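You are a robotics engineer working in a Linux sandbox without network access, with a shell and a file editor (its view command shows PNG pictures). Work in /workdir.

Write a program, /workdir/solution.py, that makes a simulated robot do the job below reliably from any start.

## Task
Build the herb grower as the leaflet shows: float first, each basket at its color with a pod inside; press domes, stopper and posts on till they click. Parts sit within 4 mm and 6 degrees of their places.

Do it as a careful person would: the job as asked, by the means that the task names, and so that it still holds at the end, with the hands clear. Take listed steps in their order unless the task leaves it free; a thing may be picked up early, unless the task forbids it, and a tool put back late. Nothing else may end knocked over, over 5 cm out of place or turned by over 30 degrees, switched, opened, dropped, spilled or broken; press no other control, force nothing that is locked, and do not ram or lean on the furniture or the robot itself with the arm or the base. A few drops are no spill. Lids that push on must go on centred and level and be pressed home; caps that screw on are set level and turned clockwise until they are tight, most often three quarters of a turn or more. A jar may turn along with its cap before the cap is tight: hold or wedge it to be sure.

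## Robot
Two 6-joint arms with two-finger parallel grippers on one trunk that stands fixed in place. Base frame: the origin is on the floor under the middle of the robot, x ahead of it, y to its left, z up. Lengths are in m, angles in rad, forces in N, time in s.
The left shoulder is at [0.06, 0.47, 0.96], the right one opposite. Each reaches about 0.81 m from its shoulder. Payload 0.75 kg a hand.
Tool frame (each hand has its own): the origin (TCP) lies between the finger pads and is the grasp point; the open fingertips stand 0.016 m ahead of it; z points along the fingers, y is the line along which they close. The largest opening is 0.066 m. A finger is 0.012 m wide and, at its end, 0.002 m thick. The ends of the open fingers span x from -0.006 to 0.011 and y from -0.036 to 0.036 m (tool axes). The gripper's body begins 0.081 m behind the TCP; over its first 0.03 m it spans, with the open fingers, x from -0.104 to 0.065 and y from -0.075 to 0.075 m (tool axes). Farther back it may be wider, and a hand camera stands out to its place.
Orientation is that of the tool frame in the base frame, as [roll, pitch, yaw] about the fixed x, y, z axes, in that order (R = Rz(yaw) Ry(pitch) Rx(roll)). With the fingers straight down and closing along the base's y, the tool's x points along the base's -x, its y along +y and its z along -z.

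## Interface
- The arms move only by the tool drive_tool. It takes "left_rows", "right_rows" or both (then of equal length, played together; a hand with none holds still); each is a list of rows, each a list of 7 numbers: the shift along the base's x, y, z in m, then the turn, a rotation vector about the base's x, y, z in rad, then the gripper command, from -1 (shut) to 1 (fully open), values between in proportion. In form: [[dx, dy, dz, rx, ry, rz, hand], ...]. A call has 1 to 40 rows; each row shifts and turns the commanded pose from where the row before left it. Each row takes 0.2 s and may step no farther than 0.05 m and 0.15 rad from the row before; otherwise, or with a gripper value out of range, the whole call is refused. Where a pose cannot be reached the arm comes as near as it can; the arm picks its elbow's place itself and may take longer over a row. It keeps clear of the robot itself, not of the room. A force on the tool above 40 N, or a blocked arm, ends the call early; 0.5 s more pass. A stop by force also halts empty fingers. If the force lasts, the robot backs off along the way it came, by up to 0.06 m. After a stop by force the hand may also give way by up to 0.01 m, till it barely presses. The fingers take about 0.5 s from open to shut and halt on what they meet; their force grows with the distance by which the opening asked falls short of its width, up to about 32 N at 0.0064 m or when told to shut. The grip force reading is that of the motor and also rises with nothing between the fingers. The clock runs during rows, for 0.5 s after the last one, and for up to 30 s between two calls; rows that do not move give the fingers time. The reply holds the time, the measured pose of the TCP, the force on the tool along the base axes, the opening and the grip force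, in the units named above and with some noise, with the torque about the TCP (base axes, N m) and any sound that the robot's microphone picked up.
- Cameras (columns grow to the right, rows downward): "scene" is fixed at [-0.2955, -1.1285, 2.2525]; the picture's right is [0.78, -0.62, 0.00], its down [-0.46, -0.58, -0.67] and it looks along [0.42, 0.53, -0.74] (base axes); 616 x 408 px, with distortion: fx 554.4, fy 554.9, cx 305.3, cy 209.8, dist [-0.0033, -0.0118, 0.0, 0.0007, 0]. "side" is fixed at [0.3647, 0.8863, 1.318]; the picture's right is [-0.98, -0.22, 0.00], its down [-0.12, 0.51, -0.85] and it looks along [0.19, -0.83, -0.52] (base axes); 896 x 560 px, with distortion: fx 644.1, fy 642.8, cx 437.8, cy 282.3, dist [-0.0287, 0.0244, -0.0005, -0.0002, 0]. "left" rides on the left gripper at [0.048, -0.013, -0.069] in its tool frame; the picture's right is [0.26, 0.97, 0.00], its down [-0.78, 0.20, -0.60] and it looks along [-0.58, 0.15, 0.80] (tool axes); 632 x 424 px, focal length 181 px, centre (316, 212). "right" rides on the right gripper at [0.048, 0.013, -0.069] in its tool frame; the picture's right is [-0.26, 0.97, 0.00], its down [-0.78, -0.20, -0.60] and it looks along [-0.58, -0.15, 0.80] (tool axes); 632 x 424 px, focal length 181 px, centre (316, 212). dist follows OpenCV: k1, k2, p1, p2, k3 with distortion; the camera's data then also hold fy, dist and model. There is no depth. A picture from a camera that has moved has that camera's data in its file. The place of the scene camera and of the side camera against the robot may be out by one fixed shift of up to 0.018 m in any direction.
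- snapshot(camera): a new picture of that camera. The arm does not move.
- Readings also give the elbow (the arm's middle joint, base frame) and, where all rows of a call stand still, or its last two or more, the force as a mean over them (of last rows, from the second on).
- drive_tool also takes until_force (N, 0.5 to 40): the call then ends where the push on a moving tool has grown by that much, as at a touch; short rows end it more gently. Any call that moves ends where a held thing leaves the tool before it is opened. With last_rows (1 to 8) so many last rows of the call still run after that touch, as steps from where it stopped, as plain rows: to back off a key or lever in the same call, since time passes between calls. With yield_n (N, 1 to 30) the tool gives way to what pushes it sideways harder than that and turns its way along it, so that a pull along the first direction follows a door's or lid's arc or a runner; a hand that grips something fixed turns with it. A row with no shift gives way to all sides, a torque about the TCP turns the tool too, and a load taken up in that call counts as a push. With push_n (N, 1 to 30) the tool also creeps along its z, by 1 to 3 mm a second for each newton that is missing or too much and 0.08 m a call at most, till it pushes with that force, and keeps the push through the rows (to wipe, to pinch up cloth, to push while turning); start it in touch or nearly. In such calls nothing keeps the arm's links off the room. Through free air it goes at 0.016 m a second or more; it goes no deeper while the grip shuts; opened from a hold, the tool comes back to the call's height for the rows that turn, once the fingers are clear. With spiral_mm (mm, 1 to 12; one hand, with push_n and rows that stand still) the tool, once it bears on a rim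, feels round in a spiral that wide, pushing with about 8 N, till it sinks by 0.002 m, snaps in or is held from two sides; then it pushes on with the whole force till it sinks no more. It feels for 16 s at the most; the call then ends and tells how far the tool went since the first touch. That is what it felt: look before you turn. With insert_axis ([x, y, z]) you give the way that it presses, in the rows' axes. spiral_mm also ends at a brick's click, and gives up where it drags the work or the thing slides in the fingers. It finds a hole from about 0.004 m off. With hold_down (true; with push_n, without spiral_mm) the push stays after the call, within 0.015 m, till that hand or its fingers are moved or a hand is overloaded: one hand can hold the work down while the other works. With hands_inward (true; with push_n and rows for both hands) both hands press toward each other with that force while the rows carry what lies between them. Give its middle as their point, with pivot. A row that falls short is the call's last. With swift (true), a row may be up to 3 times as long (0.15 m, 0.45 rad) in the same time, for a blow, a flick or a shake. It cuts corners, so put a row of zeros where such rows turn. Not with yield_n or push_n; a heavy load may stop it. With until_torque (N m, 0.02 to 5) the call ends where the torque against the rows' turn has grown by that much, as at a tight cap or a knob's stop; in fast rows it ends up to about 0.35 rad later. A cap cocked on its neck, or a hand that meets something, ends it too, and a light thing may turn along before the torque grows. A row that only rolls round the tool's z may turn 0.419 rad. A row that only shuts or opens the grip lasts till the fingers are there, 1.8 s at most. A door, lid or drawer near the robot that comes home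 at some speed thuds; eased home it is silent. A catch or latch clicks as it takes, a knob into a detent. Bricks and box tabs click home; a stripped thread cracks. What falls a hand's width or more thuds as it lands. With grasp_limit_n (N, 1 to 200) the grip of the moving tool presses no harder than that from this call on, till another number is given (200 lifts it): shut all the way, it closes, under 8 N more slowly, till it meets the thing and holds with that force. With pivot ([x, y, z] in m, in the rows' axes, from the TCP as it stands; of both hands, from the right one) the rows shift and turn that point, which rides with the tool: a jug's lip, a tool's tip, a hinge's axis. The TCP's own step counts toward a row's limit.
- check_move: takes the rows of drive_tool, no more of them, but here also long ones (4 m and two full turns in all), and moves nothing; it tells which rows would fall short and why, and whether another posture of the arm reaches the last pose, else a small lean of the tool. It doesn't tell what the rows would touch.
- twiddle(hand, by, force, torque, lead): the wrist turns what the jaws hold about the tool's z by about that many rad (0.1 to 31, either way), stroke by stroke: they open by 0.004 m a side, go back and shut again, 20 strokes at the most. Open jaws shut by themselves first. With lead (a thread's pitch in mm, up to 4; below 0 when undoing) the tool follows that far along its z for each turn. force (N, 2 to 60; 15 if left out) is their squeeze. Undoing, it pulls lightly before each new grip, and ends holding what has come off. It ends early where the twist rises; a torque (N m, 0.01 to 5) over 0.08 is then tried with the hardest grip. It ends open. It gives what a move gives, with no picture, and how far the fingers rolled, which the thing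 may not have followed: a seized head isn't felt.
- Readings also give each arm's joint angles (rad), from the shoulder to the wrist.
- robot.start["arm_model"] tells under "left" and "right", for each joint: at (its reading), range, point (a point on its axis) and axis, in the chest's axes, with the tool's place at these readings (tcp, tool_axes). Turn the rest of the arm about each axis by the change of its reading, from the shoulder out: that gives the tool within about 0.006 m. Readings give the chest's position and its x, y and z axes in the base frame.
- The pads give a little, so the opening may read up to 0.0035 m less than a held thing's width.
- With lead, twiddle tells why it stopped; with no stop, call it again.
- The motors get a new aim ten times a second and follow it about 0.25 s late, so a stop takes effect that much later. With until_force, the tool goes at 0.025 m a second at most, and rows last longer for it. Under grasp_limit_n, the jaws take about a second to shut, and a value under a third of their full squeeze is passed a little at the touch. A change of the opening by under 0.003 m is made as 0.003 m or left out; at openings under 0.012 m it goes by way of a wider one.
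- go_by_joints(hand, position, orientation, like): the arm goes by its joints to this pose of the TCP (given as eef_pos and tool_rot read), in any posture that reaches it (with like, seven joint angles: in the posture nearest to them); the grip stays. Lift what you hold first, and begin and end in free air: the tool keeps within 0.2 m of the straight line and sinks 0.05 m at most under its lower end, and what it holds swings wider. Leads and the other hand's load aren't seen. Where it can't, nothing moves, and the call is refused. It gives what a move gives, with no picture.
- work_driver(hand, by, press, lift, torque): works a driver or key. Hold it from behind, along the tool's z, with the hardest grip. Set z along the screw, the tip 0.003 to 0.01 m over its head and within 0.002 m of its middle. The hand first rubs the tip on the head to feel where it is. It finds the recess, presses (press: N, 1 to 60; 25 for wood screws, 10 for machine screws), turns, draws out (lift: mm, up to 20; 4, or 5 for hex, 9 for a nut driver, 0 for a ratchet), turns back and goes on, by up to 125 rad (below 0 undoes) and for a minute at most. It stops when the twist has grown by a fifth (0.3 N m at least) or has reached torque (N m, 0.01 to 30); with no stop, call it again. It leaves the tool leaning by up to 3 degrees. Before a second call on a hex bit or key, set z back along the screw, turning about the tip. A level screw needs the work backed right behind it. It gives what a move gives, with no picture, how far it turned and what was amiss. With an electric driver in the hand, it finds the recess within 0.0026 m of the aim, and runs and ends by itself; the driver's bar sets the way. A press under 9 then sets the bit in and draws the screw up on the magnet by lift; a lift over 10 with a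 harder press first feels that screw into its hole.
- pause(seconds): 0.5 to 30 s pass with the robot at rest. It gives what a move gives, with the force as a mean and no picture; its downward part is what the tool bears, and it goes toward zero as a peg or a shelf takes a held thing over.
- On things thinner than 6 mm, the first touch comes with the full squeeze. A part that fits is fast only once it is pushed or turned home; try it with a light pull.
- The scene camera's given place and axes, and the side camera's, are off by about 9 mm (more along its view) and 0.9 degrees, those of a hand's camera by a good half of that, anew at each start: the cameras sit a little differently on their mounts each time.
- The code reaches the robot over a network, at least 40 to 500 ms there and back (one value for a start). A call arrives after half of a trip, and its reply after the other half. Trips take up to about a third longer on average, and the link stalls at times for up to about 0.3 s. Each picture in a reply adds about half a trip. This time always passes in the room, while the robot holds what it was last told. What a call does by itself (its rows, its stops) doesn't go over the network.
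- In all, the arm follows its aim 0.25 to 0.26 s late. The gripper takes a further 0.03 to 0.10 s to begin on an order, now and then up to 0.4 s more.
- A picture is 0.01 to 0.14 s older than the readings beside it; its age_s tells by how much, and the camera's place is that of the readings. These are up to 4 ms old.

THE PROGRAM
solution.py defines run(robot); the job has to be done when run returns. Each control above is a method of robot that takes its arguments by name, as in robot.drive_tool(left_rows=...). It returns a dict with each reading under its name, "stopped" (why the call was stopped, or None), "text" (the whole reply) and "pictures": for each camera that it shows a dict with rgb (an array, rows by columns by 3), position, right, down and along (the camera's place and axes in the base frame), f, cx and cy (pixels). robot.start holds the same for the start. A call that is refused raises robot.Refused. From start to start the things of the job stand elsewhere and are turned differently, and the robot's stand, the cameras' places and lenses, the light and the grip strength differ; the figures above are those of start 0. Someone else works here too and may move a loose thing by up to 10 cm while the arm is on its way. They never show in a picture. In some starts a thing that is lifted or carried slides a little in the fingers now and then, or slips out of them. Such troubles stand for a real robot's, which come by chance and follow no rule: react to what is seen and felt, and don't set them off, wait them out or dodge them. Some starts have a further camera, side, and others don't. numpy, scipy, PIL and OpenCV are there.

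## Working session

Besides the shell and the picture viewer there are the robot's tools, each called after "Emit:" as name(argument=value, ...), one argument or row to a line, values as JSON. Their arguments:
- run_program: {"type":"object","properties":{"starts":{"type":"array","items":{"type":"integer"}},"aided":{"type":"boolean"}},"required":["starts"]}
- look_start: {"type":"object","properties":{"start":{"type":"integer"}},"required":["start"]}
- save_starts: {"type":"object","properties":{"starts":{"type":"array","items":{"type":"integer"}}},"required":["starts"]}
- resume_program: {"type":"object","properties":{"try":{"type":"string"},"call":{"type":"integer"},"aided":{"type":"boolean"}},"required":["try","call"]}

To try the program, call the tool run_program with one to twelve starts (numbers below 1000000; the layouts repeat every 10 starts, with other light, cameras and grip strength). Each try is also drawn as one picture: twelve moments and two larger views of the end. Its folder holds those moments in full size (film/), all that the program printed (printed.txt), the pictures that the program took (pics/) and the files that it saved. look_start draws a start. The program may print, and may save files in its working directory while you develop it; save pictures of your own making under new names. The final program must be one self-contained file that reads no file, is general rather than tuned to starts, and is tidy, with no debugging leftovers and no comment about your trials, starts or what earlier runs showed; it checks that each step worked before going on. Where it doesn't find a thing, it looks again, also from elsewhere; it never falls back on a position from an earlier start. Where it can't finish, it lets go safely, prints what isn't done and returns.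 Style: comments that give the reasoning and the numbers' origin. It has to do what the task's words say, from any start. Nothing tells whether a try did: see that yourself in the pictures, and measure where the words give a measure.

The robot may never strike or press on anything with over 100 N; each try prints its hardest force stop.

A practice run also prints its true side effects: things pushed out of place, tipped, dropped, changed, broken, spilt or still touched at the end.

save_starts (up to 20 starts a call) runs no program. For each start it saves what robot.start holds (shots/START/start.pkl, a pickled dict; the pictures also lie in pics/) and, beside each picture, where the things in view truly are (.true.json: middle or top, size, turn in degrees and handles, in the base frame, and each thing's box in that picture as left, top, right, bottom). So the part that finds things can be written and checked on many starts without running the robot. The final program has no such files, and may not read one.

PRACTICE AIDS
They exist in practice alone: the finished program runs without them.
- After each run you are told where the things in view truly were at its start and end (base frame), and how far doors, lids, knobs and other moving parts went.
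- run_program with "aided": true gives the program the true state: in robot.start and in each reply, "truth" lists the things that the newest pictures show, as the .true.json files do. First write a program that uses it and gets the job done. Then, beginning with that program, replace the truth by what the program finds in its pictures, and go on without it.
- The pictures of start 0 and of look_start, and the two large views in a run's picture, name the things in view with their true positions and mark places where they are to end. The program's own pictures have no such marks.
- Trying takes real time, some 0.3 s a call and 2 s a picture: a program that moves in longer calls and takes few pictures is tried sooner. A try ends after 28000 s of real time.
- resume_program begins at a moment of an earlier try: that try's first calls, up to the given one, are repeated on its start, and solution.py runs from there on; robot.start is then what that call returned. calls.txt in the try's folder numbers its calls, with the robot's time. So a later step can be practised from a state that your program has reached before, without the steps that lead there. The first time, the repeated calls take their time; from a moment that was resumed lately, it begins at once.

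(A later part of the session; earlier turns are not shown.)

Emit:
run_program(
  starts=[352,362,372,350,351,363,364,355,356,357,358,359],
  aided=true,
)

```text
start 352: the program ran to its end; ended at 2049 s after 1000 calls; force stops 0; side effects: none; picture: runs/020_start352/film.png
truly, at the start (base frame, m): stoneware trough middle [0.572, 0.001, 0.773], turned -133.0 degrees; level float middle [0.649, -0.194, 0.79], turned 100.0 degrees; planting deck middle [0.623, 0.389, 0.761], turned 1.0 degrees; green seed basket middle [0.659, -0.397, 0.781], turned -90.0 degrees; peat pod middle [0.535, -0.359, 0.772], turned -82.0 degrees; purple seed basket middle [0.418, -0.379, 0.754], turned 96.0 degrees; peat pod middle [0.583, -0.327, 0.771], turned -90.0 degrees; yellow seed basket middle [0.735, -0.397, 0.781], turned -90.0 degrees; peat pod middle [0.627, -0.319, 0.771], turned -7.0 degrees; red seed basket middle [0.583, -0.397, 0.781], turned -90.0 degrees; peat pod middle [0.761, -0.341, 0.771], turned 155.0 degrees; lamp bar middle [0.626, 0.282, 0.768], turned 1.0 degrees; humidity dome middle [0.501, -0.282, 0.764], turned 17.0 degrees; humidity dome middle [0.583, -0.26, 0.764], turned -90.0 degrees; humidity dome middle [0.659, -0.26, 0.764], turned -90.0 degrees; humidity dome middle [0.736, -0.283, 0.764], turned -160.0 degrees
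truly, at the end (base frame, m): stoneware trough middle [0.481, 0.028, 0.773], turned -106.0 degrees; level float middle [0.474, -0.077, 0.79], turned 42.0 degrees; planting deck middle [0.482, 0.028, 0.807], turned -106.0 degrees; green seed basket middle [0.518, 0.121, 0.801], turned 119.0 degrees; peat pod middle [0.517, 0.121, 0.8], turned 4.0 degrees; purple seed basket middle [0.504, 0.072, 0.801], turned -57.0 degrees; peat pod middle [0.505, 0.072, 0.8], turned 34.0 degrees; yellow seed basket middle [0.488, 0.022, 0.801], turned -70.0 degrees; peat pod middle [0.489, 0.023, 0.8], turned 80.0 degrees; red seed basket middle [0.475, -0.027, 0.801], turned -91.0 degrees; peat pod middle [0.476, -0.027, 0.8], turned -118.0 degrees; lamp bar middle [0.482, 0.027, 0.938], turned -106.0 degrees; humidity dome middle [0.518, 0.121, 0.834], turned 145.0 degrees; humidity dome middle [0.504, 0.072, 0.834], turned 9.0 degrees; humidity dome middle [0.488, 0.022, 0.834], turned -18.0 degrees; humidity dome middle [0.475, -0.027, 0.834], turned -140.0 degrees

start 362: the program ran to its end; ended at 1615 s after 751 calls; force stops 0; side effects: none; picture: runs/020_start362/film.png
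truly, at the start (base frame, m): stoneware trough middle [0.572, 0.001, 0.773], turned -133.0 degrees; level float middle [0.649, -0.194, 0.79], turned 100.0 degrees; planting deck middle [0.623, 0.389, 0.761], turned 1.0 degrees; green seed basket middle [0.659, -0.397, 0.781], turned -90.0 degrees; peat pod middle [0.535, -0.359, 0.772], turned -82.0 degrees; purple seed basket middle [0.418, -0.379, 0.754], turned 96.0 degrees; peat pod middle [0.583, -0.327, 0.771], turned -90.0 degrees; yellow seed basket middle [0.735, -0.397, 0.781], turned -90.0 degrees; peat pod middle [0.627, -0.319, 0.771], turned -7.0 degrees; red seed basket middle [0.583, -0.397, 0.781], turned -90.0 degrees; peat pod middle [0.761, -0.341, 0.771], turned 155.0 degrees; lamp bar middle [0.626, 0.282, 0.768], turned 1.0 degrees; humidity dome middle [0.501, -0.282, 0.764], turned 17.0 degrees; humidity dome middle [0.583, -0.26, 0.764], turned -90.0 degrees; humidity dome middle [0.659, -0.26, 0.764], turned -90.0 degrees; humidity dome middle [0.736, -0.283, 0.764], turned -160.0 degrees
truly, at the end (base frame, m): stoneware trough middle [0.471, 0.031, 0.773], turned -110.0 degrees; level float middle [0.457, -0.072, 0.79], turned 172.0 degrees; planting deck middle [0.472, 0.032, 0.807], turned -110.0 degrees; green seed basket middle [0.514, 0.124, 0.801], turned -18.0 degrees; peat pod middle [0.515, 0.123, 0.8], turned 68.0 degrees; purple seed basket middle [0.497, 0.075, 0.801], turned -4.0 degrees; peat pod middle [0.498, 0.074, 0.8], turned 17.0 degrees; yellow seed basket middle [0.479, 0.026, 0.801], turned -65.0 degrees; peat pod middle [0.48, 0.025, 0.8], turned 16.0 degrees; red seed basket middle [0.461, -0.023, 0.801], turned -56.0 degrees; peat pod middle [0.462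, -0.023, 0.8], turned -136.0 degrees; lamp bar middle [0.471, 0.032, 0.938], turned -110.0 degrees; humidity dome middle [0.514, 0.124, 0.834], turned 145.0 degrees; humidity dome middle [0.497, 0.075, 0.834], turned -5.0 degrees; humidity dome middle [0.479, 0.026, 0.834], turned -4.0 degrees; humidity dome middle [0.461, -0.023, 0.834], turned -102.0 degrees

start 372: the program ran to its end; ended at 1770 s after 804 calls; force stops 0; side effects: none; picture: runs/020_start372/film.png
truly, at the start (base frame, m): stoneware trough middle [0.572, 0.001, 0.773], turned -133.0 degrees; level float middle [0.649, -0.194, 0.79], turned 100.0 degrees; planting deck middle [0.623, 0.389, 0.761], turned 1.0 degrees; green seed basket middle [0.659, -0.397, 0.781], turned -90.0 degrees; peat pod middle [0.535, -0.359, 0.772], turned -82.0 degrees; purple seed basket middle [0.418, -0.379, 0.754], turned 96.0 degrees; peat pod middle [0.583, -0.327, 0.771], turned -90.0 degrees; yellow seed basket middle [0.735, -0.397, 0.781], turned -90.0 degrees; peat pod middle [0.627, -0.319, 0.771], turned -7.0 degrees; red seed basket middle [0.583, -0.397, 0.781], turned -90.0 degrees; peat pod middle [0.761, -0.341, 0.771], turned 155.0 degrees; lamp bar middle [0.626, 0.282, 0.768], turned 1.0 degrees; humidity dome middle [0.501, -0.282, 0.764], turned 17.0 degrees; humidity dome middle [0.583, -0.26, 0.764], turned -90.0 degrees; humidity dome middle [0.659, -0.26, 0.764], turned -90.0 degrees; humidity dome middle [0.736, -0.283, 0.764], turned -160.0 degrees
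truly, at the end (base frame, m): stoneware trough middle [0.471, 0.031, 0.773], turned -110.0 degrees; level float middle [0.458, -0.072, 0.79], turned 171.0 degrees; planting deck middle [0.472, 0.032, 0.807], turned -110.0 degrees; green seed basket middle [0.514, 0.123, 0.801], turned 7.0 degrees; peat pod middle [0.515, 0.123, 0.8], turned 68.0 degrees; purple seed basket middle [0.497, 0.073, 0.801], turned -5.0 degrees; peat pod middle [0.496, 0.074, 0.8], turned 30.0 degrees; yellow seed basket middle [0.479, 0.026, 0.801], turned -61.0 degrees; peat pod middle [0.48, 0.026, 0.8], turned 65.0 degrees; red seed basket middle [0.462, -0.024, 0.801], turned -49.0 degrees; peat pod middle [0.462, -0.023, 0.8], turned -140.0 degrees; lamp bar middle [0.472, 0.03, 0.938], turned -109.0 degrees; humidity dome middle [0.514, 0.123, 0.834], turned 142.0 degrees; humidity dome middle [0.497, 0.073, 0.834], turned 7.0 degrees; humidity dome middle [0.479, 0.026, 0.834], turned -30.0 degrees; humidity dome middle [0.462, -0.024, 0.834], turned 177.0 degrees

start 350: the program ran to its end; ended at 2127 s after 1035 calls; force stops 0; side effects: none; picture: runs/020_start350/film.png
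truly, at the start (base frame, m): stoneware trough middle [0.559, 0.074, 0.773], turned 27.0 degrees; level float middle [0.561, -0.13, 0.79], turned -98.0 degrees; planting deck middle [0.571, 0.437, 0.761], turned 0.0 degrees; green seed basket middle [0.665, -0.387, 0.769], turned -19.0 degrees; peat pod middle [0.457, -0.257, 0.771], turned -90.0 degrees; purple seed basket middle [0.457, -0.327, 0.781], turned -90.0 degrees; peat pod middle [0.533, -0.257, 0.771], turned -90.0 degrees; yellow seed basket middle [0.77, -0.344, 0.758], turned -129.0 degrees; peat pod middle [0.581, -0.26, 0.771], turned 80.0 degrees; red seed basket middle [0.533, -0.327, 0.781], turned -90.0 degrees; peat pod middle [0.685, -0.257, 0.771], turned -90.0 degrees; lamp bar middle [0.571, 0.33, 0.768], turned 0.0 degrees; humidity dome middle [0.457, -0.19, 0.764], turned -90.0 degrees; humidity dome middle [0.533, -0.19, 0.764], turned -90.0 degrees; humidity dome middle [0.609, -0.19, 0.764], turned -90.0 degrees; humidity dome middle [0.719, -0.176, 0.764], turned 108.0 degrees
truly, at the end (base frame, m): stoneware trough middle [0.497, 0.133, 0.773], turned 26.0 degrees; level float middle [0.58, 0.197, 0.79], turned -93.0 degrees; planting deck middle [0.498, 0.133, 0.807], turned 26.0 degrees; green seed basket middle [0.404, 0.095, 0.801], turned -155.0 degrees; peat pod middle [0.404, 0.095, 0.8], turned 122.0 degrees; purple seed basket middle [0.451, 0.118, 0.801], turned -138.0 degrees; peat pod middle [0.451, 0.118, 0.8], turned -145.0 degrees; yellow seed basket middle [0.499, 0.141, 0.801], turned 154.0 degrees; peat pod middle [0.498, 0.141, 0.8], turned 68.0 degrees; red seed basket middle [0.545, 0.164, 0.801], turned -32.0 degrees; peat pod middle [0.545, 0.164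, 0.8], turned -6.0 degrees; lamp bar middle [0.499, 0.133, 0.938], turned 26.0 degrees; humidity dome middle [0.404, 0.095, 0.834], turned 111.0 degrees; humidity dome middle [0.451, 0.118, 0.834], turned -101.0 degrees; humidity dome middle [0.499, 0.141, 0.834], turned -116.0 degrees; humidity dome middle [0.545, 0.164, 0.834], turned -135.0 degrees

start 351: the program ran to its end; ended at 2101 s after 986 calls; force stops 0; side effects: none; picture: runs/020_start351/film.png
truly, at the start (base frame, m): stoneware trough middle [0.497, 0.064, 0.773], turned -37.0 degrees; level float middle [0.62, -0.147, 0.79], turned 109.0 degrees; planting deck middle [0.571, 0.437, 0.761], turned 0.0 degrees; green seed basket middle [0.609, -0.347, 0.781], turned -90.0 degrees; peat pod middle [0.412, -0.271, 0.771], turned -2.0 degrees; purple seed basket middle [0.457, -0.347, 0.781], turned -90.0 degrees; peat pod middle [0.496, -0.291, 0.771], turned -178.0 degrees; yellow seed basket middle [0.685, -0.347, 0.781], turned -90.0 degrees; peat pod middle [0.609, -0.277, 0.771], turned -90.0 degrees; red seed basket middle [0.533, -0.347, 0.781], turned -90.0 degrees; peat pod middle [0.724, -0.28, 0.771], turned 167.0 degrees; lamp bar middle [0.571, 0.33, 0.768], turned 0.0 degrees; humidity dome middle [0.457, -0.21, 0.764], turned -90.0 degrees; humidity dome middle [0.533, -0.21, 0.764], turned -90.0 degrees; humidity dome middle [0.609, -0.21, 0.764], turned -90.0 degrees; humidity dome middle [0.685, -0.21, 0.764], turned -90.0 degrees
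truly, at the end (base frame, m): stoneware trough middle [0.477, 0.109, 0.773], turned 4.0 degrees; level float middle [0.579, 0.137, 0.79], turned 98.0 degrees; planting deck middle [0.478, 0.109, 0.807], turned 4.0 degrees; green seed basket middle [0.378, 0.111, 0.801], turned 110.0 degrees; peat pod middle [0.378, 0.112, 0.8], turned -167.0 degrees; purple seed basket middle [0.43, 0.114, 0.801], turned 106.0 degrees; peat pod middle [0.43, 0.114, 0.8], turned 3.0 degrees; yellow seed basket middle [0.482, 0.117, 0.801], turned -38.0 degrees; peat pod middle [0.482, 0.117, 0.8], turned 108.0 degrees; red seed basket middle [0.534, 0.121, 0.801], turned 21.0 degrees; peat pod middle [0.533, 0.121, 0.8], turned -160.0 degrees; lamp bar middle [0.479, 0.11, 0.938], turned 5.0 degrees; humidity dome middle [0.378, 0.111, 0.834], turned 88.0 degrees; humidity dome middle [0.43, 0.114, 0.834], turned 95.0 degrees; humidity dome middle [0.482, 0.117, 0.834], turned 127.0 degrees; humidity dome middle [0.534, 0.121, 0.834], turned -72.0 degrees

start 363: the program ran to its end; ended at 2382 s after 1060 calls; force stops 0; side effects: none; picture: runs/020_start363/film.png
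truly, at the start (base frame, m): stoneware trough middle [0.491, 0.167, 0.773], turned -140.0 degrees; level float middle [0.612, -0.056, 0.79], turned -86.0 degrees; planting deck middle [0.521, 0.537, 0.761], turned 0.0 degrees; green seed basket middle [0.587, -0.251, 0.781], turned -86.0 degrees; peat pod middle [0.386, -0.19, 0.771], turned 175.0 degrees; purple seed basket middle [0.436, -0.261, 0.781], turned -86.0 degrees; peat pod middle [0.452, -0.134, 0.771], turned -7.0 degrees; yellow seed basket middle [0.663, -0.245, 0.781], turned -86.0 degrees; peat pod middle [0.582, -0.181, 0.771], turned -86.0 degrees; red seed basket middle [0.512, -0.256, 0.781], turned -86.0 degrees; peat pod middle [0.658, -0.175, 0.771], turned -86.0 degrees; lamp bar middle [0.521, 0.43, 0.768], turned 0.0 degrees; humidity dome middle [0.38, -0.122, 0.764], turned -41.0 degrees; humidity dome middle [0.502, -0.119, 0.764], turned -86.0 degrees; humidity dome middle [0.559, -0.093, 0.764], turned 167.0 degrees; humidity dome middle [0.653, -0.108, 0.764], turned -86.0 degrees
truly, at the end (base frame, m): stoneware trough middle [0.489, 0.169, 0.773], turned -139.0 degrees; level float middle [0.426, 0.085, 0.79], turned -76.0 degrees; planting deck middle [0.489, 0.168, 0.807], turned -140.0 degrees; green seed basket middle [0.571, 0.227, 0.801], turned -145.0 degrees; peat pod middle [0.572, 0.227, 0.8], turned 18.0 degrees; purple seed basket middle [0.531, 0.192, 0.801], turned -33.0 degrees; peat pod middle [0.531, 0.192, 0.8], turned 96.0 degrees; yellow seed basket middle [0.492, 0.16, 0.801], turned -29.0 degrees; peat pod middle [0.492, 0.16, 0.8], turned -35.0 degrees; red seed basket middle [0.452, 0.127, 0.801], turned -28.0 degrees; peat pod middle [0.452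, 0.127, 0.8], turned -36.0 degrees; lamp bar middle [0.489, 0.167, 0.938], turned -139.0 degrees; humidity dome middle [0.571, 0.227, 0.834], turned 56.0 degrees; humidity dome middle [0.531, 0.192, 0.834], turned -47.0 degrees; humidity dome middle [0.492, 0.16, 0.834], turned -154.0 degrees; humidity dome middle [0.452, 0.127, 0.834], turned 21.0 degrees

start 364: the program ran to its end; ended at 2207 s after 902 calls; force stops 0; side effects: none; picture: runs/020_start364/film.png
truly, at the start (base frame, m): stoneware trough middle [0.538, 0.169, 0.773], turned -151.0 degrees; level float middle [0.591, -0.038, 0.79], turned -111.0 degrees; planting deck middle [0.571, 0.537, 0.761], turned 0.0 degrees; green seed basket middle [0.609, -0.247, 0.781], turned -90.0 degrees; peat pod middle [0.422, -0.195, 0.771], turned 45.0 degrees; purple seed basket middle [0.457, -0.247, 0.781], turned -90.0 degrees; peat pod middle [0.533, -0.177, 0.771], turned -90.0 degrees; yellow seed basket middle [0.78, -0.282, 0.757], turned -113.0 degrees; peat pod middle [0.585, -0.188, 0.771], turned -7.0 degrees; red seed basket middle [0.533, -0.247, 0.781], turned -90.0 degrees; peat pod middle [0.685, -0.177, 0.771], turned -90.0 degrees; lamp bar middle [0.571, 0.43, 0.768], turned 0.0 degrees; humidity dome middle [0.4, -0.114, 0.762], turned -161.0 degrees; humidity dome middle [0.553, -0.092, 0.764], turned 6.0 degrees; humidity dome middle [0.609, -0.11, 0.764], turned -90.0 degrees; humidity dome middle [0.685, -0.11, 0.764], turned -90.0 degrees
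truly, at the end (base frame, m): stoneware trough middle [0.609, 0.158, 0.773], turned -143.0 degrees; level float middle [0.54, 0.079, 0.79], turned 157.0 degrees; planting deck middle [0.61, 0.158, 0.807], turned -143.0 degrees; green seed basket middle [0.694, 0.213, 0.801], turned -87.0 degrees; peat pod middle [0.695, 0.212, 0.8], turned -79.0 degrees; purple seed basket middle [0.653, 0.181, 0.801], turned 90.0 degrees; peat pod middle [0.654, 0.181, 0.8], turned 133.0 degrees; yellow seed basket middle [0.612, 0.149, 0.801], turned -157.0 degrees; peat pod middle [0.612, 0.148, 0.8], turned -51.0 degrees; red seed basket middle [0.571, 0.117, 0.801], turned 112.0 degrees; peat pod middle [0.571, 0.116, 0.8], turned -15.0 degrees; lamp bar middle [0.571, 0.43, 0.768], turned 0.0 degrees; humidity dome middle [0.694, 0.213, 0.834], turned -50.0 degrees; humidity dome middle [0.653, 0.181, 0.834], turned 70.0 degrees; humidity dome middle [0.612, 0.149, 0.834], turned 49.0 degrees; humidity dome middle [0.571, 0.117, 0.834], turned 1.0 degrees
Stopped because no hand can press on the post. Not done: post, post, lamp bar.

start 355: the program ran to its end; ended at 2264 s after 1013 calls; force stops 0; side effects: none; picture: runs/020_start355/film.png
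truly, at the start (base frame, m): stoneware trough middle [0.591, 0.194, 0.773], turned -157.0 degrees; level float middle [0.65, -0.06, 0.79], turned -90.0 degrees; planting deck middle [0.571, 0.537, 0.761], turned 0.0 degrees; green seed basket middle [0.613, -0.252, 0.781], turned -90.0 degrees; peat pod middle [0.488, -0.181, 0.771], turned 48.0 degrees; purple seed basket middle [0.461, -0.252, 0.781], turned -90.0 degrees; peat pod middle [0.537, -0.182, 0.771], turned -90.0 degrees; yellow seed basket middle [0.689, -0.252, 0.781], turned -90.0 degrees; peat pod middle [0.613, -0.182, 0.771], turned -90.0 degrees; red seed basket middle [0.537, -0.252, 0.781], turned -90.0 degrees; peat pod middle [0.689, -0.182, 0.771], turned -90.0 degrees; lamp bar middle [0.571, 0.43, 0.768], turned 0.0 degrees; humidity dome middle [0.427, -0.083, 0.764], turned -67.0 degrees; humidity dome middle [0.536, -0.115, 0.764], turned -90.0 degrees; humidity dome middle [0.612, -0.115, 0.764], turned -90.0 degrees; humidity dome middle [0.688, -0.115, 0.764], turned -90.0 degrees
truly, at the end (base frame, m): stoneware trough middle [0.519, 0.226, 0.773], turned -141.0 degrees; level float middle [0.453, 0.144, 0.79], turned -50.0 degrees; planting deck middle [0.52, 0.226, 0.807], turned -141.0 degrees; green seed basket middle [0.604, 0.283, 0.801], turned -126.0 degrees; peat pod middle [0.605, 0.284, 0.8], turned 112.0 degrees; purple seed basket middle [0.563, 0.25, 0.801], turned -33.0 degrees; peat pod middle [0.563, 0.249, 0.8], turned 33.0 degrees; yellow seed basket middle [0.522, 0.217, 0.801], turned -30.0 degrees; peat pod middle [0.523, 0.217, 0.8], turned -59.0 degrees; red seed basket middle [0.481, 0.185, 0.801], turned -34.0 degrees; peat pod middle [0.48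, 0.185, 0.8], turned -45.0 degrees; lamp bar middle [0.52, 0.224, 0.938], turned -141.0 degrees; humidity dome middle [0.604, 0.283, 0.834], turned 100.0 degrees; humidity dome middle [0.563, 0.25, 0.834], turned 48.0 degrees; humidity dome middle [0.522, 0.217, 0.834], turned 18.0 degrees; humidity dome middle [0.481, 0.185, 0.834], turned -59.0 degrees

start 356: the program ran to its end; ended at 2303 s after 1064 calls; force stops 0; side effects: none; picture: runs/020_start356/film.png
truly, at the start (base frame, m): stoneware trough middle [0.551, 0.208, 0.773], turned -131.0 degrees; level float middle [0.558, -0.005, 0.79], turned 153.0 degrees; planting deck middle [0.52, 0.589, 0.761], turned 4.0 degrees; green seed basket middle [0.563, -0.203, 0.781], turned -89.0 degrees; peat pod middle [0.383, -0.147, 0.771], turned 168.0 degrees; purple seed basket middle [0.411, -0.205, 0.781], turned -89.0 degrees; peat pod middle [0.486, -0.134, 0.771], turned -89.0 degrees; yellow seed basket middle [0.639, -0.202, 0.781], turned -89.0 degrees; peat pod middle [0.562, -0.133, 0.771], turned -89.0 degrees; red seed basket middle [0.487, -0.204, 0.781], turned -89.0 degrees; peat pod middle [0.638, -0.132, 0.771], turned -89.0 degrees; lamp bar middle [0.527, 0.482, 0.768], turned 4.0 degrees; humidity dome middle [0.38, -0.08, 0.764], turned -129.0 degrees; humidity dome middle [0.485, -0.067, 0.764], turned -89.0 degrees; humidity dome middle [0.561, -0.066, 0.764], turned -89.0 degrees; humidity dome middle [0.653, -0.034, 0.764], turned 32.0 degrees
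truly, at the end (base frame, m): stoneware trough middle [0.549, 0.211, 0.773], turned -130.0 degrees; level float middle [0.499, 0.119, 0.79], turned -158.0 degrees; planting deck middle [0.549, 0.212, 0.807], turned -130.0 degrees; green seed basket middle [0.621, 0.281, 0.801], turned -25.0 degrees; peat pod middle [0.621, 0.282, 0.8], turned 36.0 degrees; purple seed basket middle [0.366, 0.057, 0.758], turned -115.0 degrees; peat pod middle [0.628, 0.094, 0.751], turned -116.0 degrees; yellow seed basket middle [0.553, 0.203, 0.801], turned -159.0 degrees; peat pod middle [0.552, 0.203, 0.8], turned -77.0 degrees; red seed basket middle [0.52, 0.163, 0.801], turned -28.0 degrees; peat pod middle [0.52, 0.163, 0.8], turned 33.0 degrees; lamp bar middle [0.527, 0.482, 0.768], turned 4.0 degrees; humidity dome middle [0.621, 0.281, 0.834], turned -73.0 degrees; humidity dome middle [0.534, 0.233, 0.833], turned -3.0 degrees; humidity dome middle [0.564, -0.066, 0.764], turned -86.0 degrees; humidity dome middle [0.654, -0.034, 0.764], turned 32.0 degrees
Stopped because the dome is nowhere to be seen. Not done: dome on the purple basket, dome on the yellow basket, dome on the red basket, stopper, post, post, lamp bar.

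start 357: the program ran to its end; ended at 2416 s after 1062 calls; force stops 0; side effects: none; picture: runs/020_start357/film.png
truly, at the start (base frame, m): stoneware trough middle [0.502, 0.202, 0.773], turned -26.0 degrees; level float middle [0.562, 0.067, 0.753], turned 27.0 degrees; planting deck middle [0.522, 0.588, 0.761], turned 1.0 degrees; green seed basket middle [0.559, -0.202, 0.781], turned -90.0 degrees; peat pod middle [0.409, -0.056, 0.771], turned 96.0 degrees; purple seed basket middle [0.407, -0.201, 0.781], turned -90.0 degrees; peat pod middle [0.457, -0.121, 0.771], turned 44.0 degrees; yellow seed basket middle [0.727, -0.263, 0.757], turned -116.0 degrees; peat pod middle [0.511, -0.125, 0.771], turned -130.0 degrees; red seed basket middle [0.483, -0.202, 0.781], turned -90.0 degrees; peat pod middle [0.668, -0.141, 0.771], turned -116.0 degrees; lamp bar middle [0.524, 0.481, 0.768], turned 1.0 degrees; humidity dome middle [0.349, -0.073, 0.762], turned -15.0 degrees; humidity dome middle [0.484, -0.065, 0.764], turned -90.0 degrees; humidity dome middle [0.56, -0.065, 0.764], turned -90.0 degrees; humidity dome middle [0.661, -0.036, 0.764], turned -170.0 degrees
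truly, at the end (base frame, m): stoneware trough middle [0.5, 0.203, 0.773], turned -26.0 degrees; level float middle [0.602, 0.178, 0.79], turned -90.0 degrees; planting deck middle [0.5, 0.203, 0.807], turned -25.0 degrees; green seed basket middle [0.414, 0.253, 0.801], turned 80.0 degrees; peat pod middle [0.46, 0.229, 0.8], turned -103.0 degrees; purple seed basket middle [0.461, 0.23, 0.801], turned 76.0 degrees; peat pod middle [0.415, 0.254, 0.8], turned -162.0 degrees; yellow seed basket middle [0.508, 0.207, 0.801], turned 125.0 degrees; peat pod middle [0.507, 0.207, 0.8], turned 29.0 degrees; red seed basket middle [0.555, 0.186, 0.801], turned -177.0 degrees; peat pod middle [0.556, 0.185, 0.8], turned 154.0 degrees; lamp bar middle [0.5, 0.203, 0.938], turned -26.0 degrees; humidity dome middle [0.414, 0.253, 0.834], turned 137.0 degrees; humidity dome middle [0.461, 0.23, 0.834], turned 77.0 degrees; humidity dome middle [0.508, 0.207, 0.834], turned 60.0 degrees; humidity dome middle [0.555, 0.186, 0.834], turned 129.0 degrees

start 358: the program ran to its end; ended at 2102 s after 936 calls; force stops 1, the hardest at 40 N; side effects: none; picture: runs/020_start358/film.png
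truly, at the start (base frame, m): stoneware trough middle [0.55, 0.199, 0.773], turned -175.0 degrees; level float middle [0.564, 0.014, 0.79], turned -10.0 degrees; planting deck middle [0.521, 0.587, 0.761], turned 0.0 degrees; green seed basket middle [0.559, -0.197, 0.781], turned -90.0 degrees; peat pod middle [0.407, -0.127, 0.771], turned -90.0 degrees; purple seed basket middle [0.407, -0.197, 0.781], turned -90.0 degrees; peat pod middle [0.516, -0.128, 0.771], turned -79.0 degrees; yellow seed basket middle [0.685, -0.279, 0.758], turned 5.0 degrees; peat pod middle [0.559, -0.127, 0.771], turned -90.0 degrees; red seed basket middle [0.483, -0.197, 0.781], turned -90.0 degrees; peat pod middle [0.626, -0.154, 0.771], turned 151.0 degrees; lamp bar middle [0.521, 0.48, 0.768], turned 0.0 degrees; humidity dome middle [0.393, -0.064, 0.764], turned 32.0 degrees; humidity dome middle [0.483, -0.06, 0.764], turned -90.0 degrees; humidity dome middle [0.559, -0.06, 0.764], turned -90.0 degrees; humidity dome middle [0.634, -0.08, 0.764], turned 18.0 degrees
truly, at the end (base frame, m): stoneware trough middle [0.551, 0.199, 0.773], turned -175.0 degrees; level float middle [0.451, 0.168, 0.79], turned 31.0 degrees; planting deck middle [0.551, 0.199, 0.807], turned -175.0 degrees; green seed basket middle [0.652, 0.199, 0.801], turned -85.0 degrees; peat pod middle [0.653, 0.199, 0.8], turned -63.0 degrees; purple seed basket middle [0.601, 0.195, 0.801], turned 41.0 degrees; peat pod middle [0.602, 0.195, 0.8], turned 158.0 degrees; yellow seed basket middle [0.548, 0.191, 0.801], turned -161.0 degrees; peat pod middle [0.548, 0.19, 0.8], turned -151.0 degrees; red seed basket middle [0.497, 0.186, 0.801], turned 23.0 degrees; peat pod middle [0.498, 0.186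, 0.8], turned 168.0 degrees; lamp bar middle [0.551, 0.199, 0.938], turned -174.0 degrees; humidity dome middle [0.652, 0.199, 0.834], turned 72.0 degrees; humidity dome middle [0.601, 0.195, 0.834], turned -59.0 degrees; humidity dome middle [0.548, 0.191, 0.834], turned -89.0 degrees; humidity dome middle [0.497, 0.186, 0.834], turned 20.0 degrees

start 359: the program ran to its end; ended at 2403 s after 1068 calls; force stops 0; side effects: none; picture: runs/020_start359/film.png
truly, at the start (base frame, m): stoneware trough middle [0.489, 0.088, 0.773], turned 44.0 degrees; level float middle [0.581, -0.145, 0.79], turned -80.0 degrees; planting deck middle [0.571, 0.437, 0.761], turned 0.0 degrees; green seed basket middle [0.602, -0.355, 0.781], turned -91.0 degrees; peat pod middle [0.451, -0.282, 0.771], turned -91.0 degrees; purple seed basket middle [0.45, -0.352, 0.781], turned -91.0 degrees; peat pod middle [0.527, -0.283, 0.771], turned -91.0 degrees; yellow seed basket middle [0.756, -0.324, 0.758], turned 139.0 degrees; peat pod middle [0.603, -0.285, 0.771], turned -91.0 degrees; red seed basket middle [0.526, -0.353, 0.781], turned -91.0 degrees; peat pod middle [0.714, -0.306, 0.771], turned 128.0 degrees; lamp bar middle [0.571, 0.33, 0.768], turned 0.0 degrees; humidity dome middle [0.467, -0.226, 0.764], turned 161.0 degrees; humidity dome middle [0.529, -0.216, 0.764], turned -91.0 degrees; humidity dome middle [0.605, -0.218, 0.764], turned -91.0 degrees; humidity dome middle [0.681, -0.219, 0.764], turned -91.0 degrees
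truly, at the end (base frame, m): stoneware trough middle [0.48, 0.107, 0.773], turned 31.0 degrees; level float middle [0.556, 0.179, 0.79], turned -66.0 degrees; planting deck middle [0.48, 0.107, 0.807], turned 31.0 degrees; green seed basket middle [0.39, 0.061, 0.801], turned -47.0 degrees; peat pod middle [0.39, 0.061, 0.8], turned -26.0 degrees; purple seed basket middle [0.436, 0.089, 0.801], turned -136.0 degrees; peat pod middle [0.436, 0.089, 0.8], turned 131.0 degrees; yellow seed basket middle [0.481, 0.116, 0.801], turned -165.0 degrees; peat pod middle [0.481, 0.117, 0.8], turned -40.0 degrees; red seed basket middle [0.524, 0.142, 0.801], turned -49.0 degrees; peat pod middle [0.524, 0.143, 0.8], turned -137.0 degrees; lamp bar middle [0.48, 0.107, 0.938], turned 31.0 degrees; humidity dome middle [0.39, 0.061, 0.834], turned -117.0 degrees; humidity dome middle [0.436, 0.089, 0.834], turned 131.0 degrees; humidity dome middle [0.481, 0.116, 0.834], turned 99.0 degrees; humidity dome middle [0.524, 0.142, 0.834], turned -38.0 degrees
```

```bash
cd /workdir; for s in 350 351 352 355 356 357 358 359 362 363 364 372; do echo "== $s snaps $(grep -c 'heard: snap' runs/020_start$s/out.txt)"; grep -E "TROUBLE" runs/020_start$s/out.txt | cut -c1-100 | tr '\n' ';' | cut -c1-700; echo; done
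```

```text
== 350 snaps 7
144 TROUBLE the trough is not where it was;1282 TROUBLE the pod is not where it was;

== 351 snaps 7

== 352 snaps 7
189 TROUBLE the trough is not where it was;790 TROUBLE the fingers did not close well on the purple basket;817 TROUBLE the fingers did not close well on the purple basket;843 TROUBLE the fingers did not close well on the purple basket;871 TROUBLE the fingers did not close well on the purple basket;1295 TROUBLE the fingers did not close well on the dome;1587 TROUBLE the fingers did not close well on the dome;1629 TROUBLE the fingers did not close well on the dome;

== 355 snaps 7
191 TROUBLE the float is not where it was;210 TROUBLE the float is not where it was;760 TROUBLE the green basket is not where it was;

== 356 snaps 1
349 TROUBLE the purple basket is not where it was;374 TROUBLE the fingers did not close well on the purple basket;1415 TROUBLE there is no free way for the left arm;1458 TROUBLE the dome does not click;1615 TROUBLE the dome is nowhere to be seen;1733 TROUBLE the dome is nowhere to be seen;1850 TROUBLE the dome is nowhere to be seen;1971 TROUBLE the dome is nowhere to be seen;2139 TROUBLE the fingers did not close well on the dome;2160 TROUBLE no hand can get at the dome;2185 TROUBLE no hand can get at the dome;2294 TROUBLE the dome is nowhere to be seen;

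== 357 snaps 7

== 358 snaps 7
261 TROUBLE the deck does not go in;579 TROUBLE the red basket is not where it was;611 TROUBLE the fingers did not close well on the red basket;

== 359 snaps 7
973 TROUBLE the fingers did not close well on the yellow basket;1002 TROUBLE the right arm was stopped on its way (stopped in row 4 (right hand): the held thing lef;

== 362 snaps 7
880 TROUBLE the pod is not where it was;

== 363 snaps 7
297 TROUBLE the deck does not go in;643 TROUBLE the fingers did not close well on the red basket;1676 TROUBLE the dome is not where it was;

== 364 snaps 5
294 TROUBLE the trough is not where it was;1758 TROUBLE the dome is not where it was;2201 TROUBLE no hand can press on the post;2201 TROUBLE no hand can press on the post;2201 TROUBLE no hand can press on the post;2201 TROUBLE no hand can press on the post;2201 TROUBLE no hand can press on the post;2201 TROUBLE no hand can press on the post;2201 TROUBLE no hand can press on the post;2201 TROUBLE no hand can press on the post;2201 TROUBLE no hand can press on the post;2201 TROUBLE no hand can press on the post;

== 372 snaps 7
493 TROUBLE the fingers did not close well on the green basket;1231 TROUBLE the fingers did not close well on the dome;
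```

```bash
cd /workdir && grep -n -E "=====|TROUBLE|heard|left the tool|stopped|locate (deck|trough)" runs/020_start364/out.txt | cut -c1-170 | tail -60
```

```text
4:109 locate trough 0.75 0.6 lean 0.32 [546.1 167.5 772.6] 
5:109 locate deck 0.84 0.54 lean 0.11 [582.5 535.4 764.6] 
29:156 locate trough 0.79 0.85 lean 0.15 [545.9 165.8 771.4] [ 0.1 -0.8 -1.2]
54:221 ===== float
84:294 TROUBLE the trough is not where it was
85:311 locate trough 0.8 0.61 lean 0.08 [617.7 155.9 773. ] [ 71.8 -10.6   0.4]
128:400 ===== deck
129:414 locate deck 0.93 0.65 lean 0.22 [582.6 535.1 765.5] [-0.   0.3  0.8]
160:489 ===== purple basket
217:646 ===== red basket
272:777 ===== green basket
328:895 ===== yellow basket
378:1028 ===== pod in the green basket
431:1144 ===== pod in the purple basket
484:1275 ===== pod in the yellow basket
539:1417 ===== pod in the red basket
592:1538 ===== dome on the green basket
643:1662    ! 667 heard: snap
646:1670 ===== dome on the purple basket
676:1758 TROUBLE the dome is not where it was
710:1817    ! 732 heard: snap
713:1825 ===== dome on the yellow basket
760:1948    ! 786 heard: snap
763:1956 ===== dome on the red basket
810:2077    ! 842 heard: snap
813:2085 ===== stopper
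835:2128    ! 868 heard: snap
838:2135 ===== post
867:2201 TROUBLE no hand can press on the post
868:2201 TROUBLE no hand can press on the post
869:2201 TROUBLE no hand can press on the post
870:2201 TROUBLE no hand can press on the post
871:2201 TROUBLE no hand can press on the post
872:2201 TROUBLE no hand can press on the post
873:2201 TROUBLE no hand can press on the post
874:2201 TROUBLE no hand can press on the post
875:2201 TROUBLE no hand can press on the post
876:2201 TROUBLE no hand can press on the post
```

```bash
cd /workdir && sed -n '29,128p' runs/020_start364/out.txt | cut -c1-190 | grep -v -E "^\S+ +(lower|down|   !)" | head -90; echo ...; sed -n '838,868p' runs/020_start364/out.txt | cut -c1-190; cat dev/tr.py
```

```text
156 locate trough 0.79 0.85 lean 0.15 [545.9 165.8 771.4] [ 0.1 -0.8 -1.2]
156   [21] inspect
156   [21] inspect
156 pull? worst 2.27 0.33 [-40.  -0.   0.   0.   0.  15.]
173 locate yellow basket 0.91 0.83 lean 74.82 [ 784.9 -286.1  757.7] [ 0.6 -0.6 -0.7]
173   [23] inspect
173   [23] inspect
183 locate float 0.95 0.71 lean 0.21 [597.7 -40.5 788.4] [ 0.   0.  -1.2]
183   [25] inspect
183   [25] inspect
183 confirm dome 0.63 1 [-0.2  0.   1.4] [ 0.   0.  -0.7]
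183 confirm dome 0.59 1 [-1.4  2.3 -1.2] [0. 0. 0.]
183 fetch right False True 7.78
189 confirm float 0.91 0.56 [ 0.1 -0.4 -0. ] [0.  0.  0.1]
189   [26] hover
200 shut float 6.5 7.4 28.0 [-1.2  0.3 -0.2 -4.3 -0.5  2.3]
203 in hand float 0 0.92 0.62 first 0.92 0.62 [-0.1 -0.1 -0. ] [ 0.  -1.2  0.2] w 6.5
203   [27] held
203 picked float askew False False -0.9 0.92
203 fetch right True True 6.38
209 in hand float 0 0.92 0.67 first 0.92 0.67 [-0.2 -0.1  0.1] [ 0.  -0.9  0.1] w 6.5
209   [28] held
209   [28] roll
209 confirm yellow basket 0.91 0.69 [-0.2 -0.1 -0.1] [-1.7 -1.2  0.2]
221 ===== float
221 place float right False 3.11
229 in hand float 0 0.92 0.68 first 0.92 0.68 [-0.2 -0.1 -0. ] [ 0.1 -0.9  0.1] w 6.5
229   [29] held
237 set down [ 0.9  0.4 -2.4  3.6 -3.9 -3. ] [426.   56.  739.6]
243 confirm float 0.89 0.53 [-2.3  0.2 -0.4] [-0.  -0.  -0.1]
243   [30] set down
243 pick float left 1.2
258 confirm trough 0.84 1 [-0.2  0.5  1.5] [ 0.3 -0.2 -0. ]
258 locate float 0.92 0.67 lean 1.75 [426.   56.6 781.7] [ 0.6 -0.8  0.5]
258   [32] inspect
258   [32] inspect
258 confirm stopper 0.9 0.9 [-0.4 -0.  -0.1] [ 0.   0.  -0.2]
258 pick float left 0.8
267 confirm float 0.85 0.53 [0.5 0.4 0. ] [0.  0.  0.1]
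267   [33] hover
279 shut float 6.5 7.4 26.2 [-0.2 -0.7 -0.3 -0.5 -2.1 -1.1]
282 in hand float 0 0.87 0.6 first 0.87 0.6 [ 0.4 -0.2  0.5] [-0.5  0.  -0. ] w 6.5
282   [34] held
282 picked float askew False False -0.9 0.87
282 place float left True 0.8
294 in hand float 0 0.86 0.64 first 0.86 0.64 [0.9 0.4 0.6] [-0.3  1.4 -0.1] w 6.5
294   [35] held
294 confirm trough 0.14 1 [1.5 2.4 0.3] [-0.1 -0.1  1.1]
294   [35] work gone
294 TROUBLE the trough is not where it was
311 locate trough 0.8 0.61 lean 0.08 [617.7 155.9 773. ] [ 71.8 -10.6   0.4]
311   [37] inspect
311   [37] inspect
311 place float left False 2.48
321 in hand float 0 0.88 0.6 first 0.88 0.6 [ 0.9 -0.1  0.9] [-0.2  1.2  0.1] w 6.5
321   [38] held
328 set down [ 0.5 -0.4 -1.1 -3.  -2.4 -1.3] [426.   56.  739.6]
334 confirm float 0.9 0.53 [-0.4  0.3 -0. ] [ 0.  -0.  -0.2]
334   [39] set down
334 pick float left 2.07
343 locate float 0.83 0.61 lean 0.36 [426.5  54.9 782.5] [ 0.3 -0.5  0.9]
343   [41] inspect
343   [41] inspect
343 confirm stopper 0.84 0.84 [ 0.5 -0.4  0.6] [0. 0. 0.]
343 pick float left 1.67
351 confirm float 0.88 0.31 [-0.6  0.3  0.1] [ 0.   0.  -0.3]
351   [42] hover
363 shut float 6.5 7.4 25.5 [ 0.1  0.2  0.7  1.  -3.1 -4.1]
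365 in hand float 0 0.82 0.22 first 0.82 0.22 [ 0.8 -0.1  0.5] [-0.1 -0.9 -0. ] w 6.5
365   [43] held
365 picked float askew False False -0.9 0.82
365 place float left True 1.49
374 in hand float 0 0.85 0.33 first 0.85 0.33 [0.7 0.1 0.2] [-0.1 -0.4 -0. ] w 6.5
374   [44] held
374 confirm trough 0.84 1 [ 0.4 -0.1 -1.2] [-0.1  0.1 -0. ]
374   [44] line up
377 above (0, 0) [ 0.3  0.3 39.4 -0.8 -0.6  0.6] tilt 20.56
385 short 4.29 [ 1.  -1.6  4.2 -5.3 -9.6 -2.3]
400 confirm trough 0.58 1 [ 1.4 -0.4 -0.6] [ 0.2 -0.8  0.7]
400 confirm float 0.84 0.35 [-0.4  0.1  2.8] [-0.5 -0.2 -0. ]
400   [46] measure
400   [46] measure
400 seated? float [-3.1  1.3  4.6] 0.54 [0.1 0.2]
400 ===== deck
...
2135 ===== post
2144 seated? post [-0.7  0.4 -0.9] 0.0 [0. 0.]
2144 confirm large tray 0.76 1 [0.2 0.8 0.8] [ 0.  0. -0.]
2144 find post False 1.73 0.72 [531.4 368.7 749. ] [-0.5 -0.3 57.3]
2144   [215] inspect
2144   [215] inspect
2144 pick post left 5.28
2153 confirm post 0.72 0.3 [ 0.  -0.7  0.2] [ 0.3 -0.   0.1]
2153   [216] hover
2161 down [ 0.8  0.4  0.9 -2.8 -0.8  4.9] tilt 39.15
2163 shut post 13.5 14.8 32.8 [ 0.8  0.3  0.8 -2.8 -0.8  4.9]
2165 in hand post 1 2.03 0.88 0.63 [-0.5 -0.7  0.4] w 13.5
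2165   [217] held
2165 picked post askew False False -1.3 0.88
2165 place post left True 5.02
2172   [218] backdrop
2177 in hand post 2 1.71 0.78 -0.08 [-0.2  0.2  0.2] w 13.5
2177   [219] held
2177 confirm deck hidden
2177 confirm trough hidden
2177   [219] line up
2182 above (0, 0) [-0.5 -0.3 22.7  4.3  1.6 -2.9] tilt 40.11
2184 lower 12.0 13.12 [ 0.3 -0.4 13.1  2.6 -6.7 -3.8] [5.9, -2.1, 4.3]
2185 lower 4.5 9.9 [  1.9   0.6   9.8  -1.8 -11.5  -0.8] [1.1, -0.1, 7.8]
2187 lower 4.5 9.6 [  2.    0.7   9.5  -4.2 -10.4   2.4] [5.4, -0.8, 5.8]
2188 press 4.8 [-0.6  0.2 -5.   5.6  7.8  1.5] [-6.6, 2.0, 6.5] 13.5
2190 press 9.6 [-3.7  0.9 -7.1 15.1 17.  -4.1] [10.7, -2.9, 9.0] 13.5
2193 press 14.4 [ -7.2   2.7 -22.1  29.8  51.2  -4.8] [-7.5, 2.1, 19.1] 13.5
2195 short -12.81 [ -5.1   3.7 -12.7  28.5  46.   -4.3]
2201 TROUBLE no hand can press on the post
2201 TROUBLE no hand can press on the post
# trace: out.txt lines interleaved with the truth of a thing relative to a base. tr.py RUN t0 t1 thing base [grep]
import sys,re; sys.path.insert(0,'/workdir'); import util, numpy as np
def trace(run,t0,t1,name,base,pat='',near=None):
    d='/workdir/runs/'+run; L=util.calls(d); t=0; T={}
    for nm,kw,rep in L:
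        t=rep.get('time_s',t)
        if rep.get('truth'): T[round(t)]=rep['truth']
    for l in open(d+'/out.txt'):
        m=re.match(r'(\d+) ',l)
        if not m or not t0<=int(m[1])<=t1 or not re.search(pat,l): continue
        tr=T.get(int(m[1]),[]); B=[x for x in tr if base in x['name']]; A=[x for x in tr if name in x['name']]; s=''
        if A and B:
            a,b=min(((a,b) for a in A for b in B),key=lambda p:np.linalg.norm(np.subtract(p[0]['centre'],p[1]['centre'])+(1 if near is None else 0)*0)) if near is None else (min(A,key=lambda a:np.linalg.norm(np.subtract(a['centre'][:2],near))),B[0])
            y=np.radians(b['yaw']); v=np.subtract(a['centre'],b['centre'])*1000; c,sn=np.cos(y),np.sin(y)
            s=f"TRUE {c*v[0]+sn*v[1]:.1f} {-sn*v[0]+c*v[1]:.1f} {v[2]:.0f} yaw {(a['yaw']-b['yaw']+180)%360-180:.0f} tilt {a['tilt']} z{[round(z*1000) for z in a['foot_top_z']]}" if name in('deck','lamp') else f"TRUE {v.round()} tilt {a['tilt']} at {np.round(np.array(a['centre'])*1000)}"
        print(l.strip()[:125],' ',s)
if __name__=='__main__':
    a=sys.argv; trace(a[1],int(a[2]),int(a[3]),a[4],a[5],a[6] if len(a)>6 else '',eval(a[7]) if len(a)>7 else None)
```

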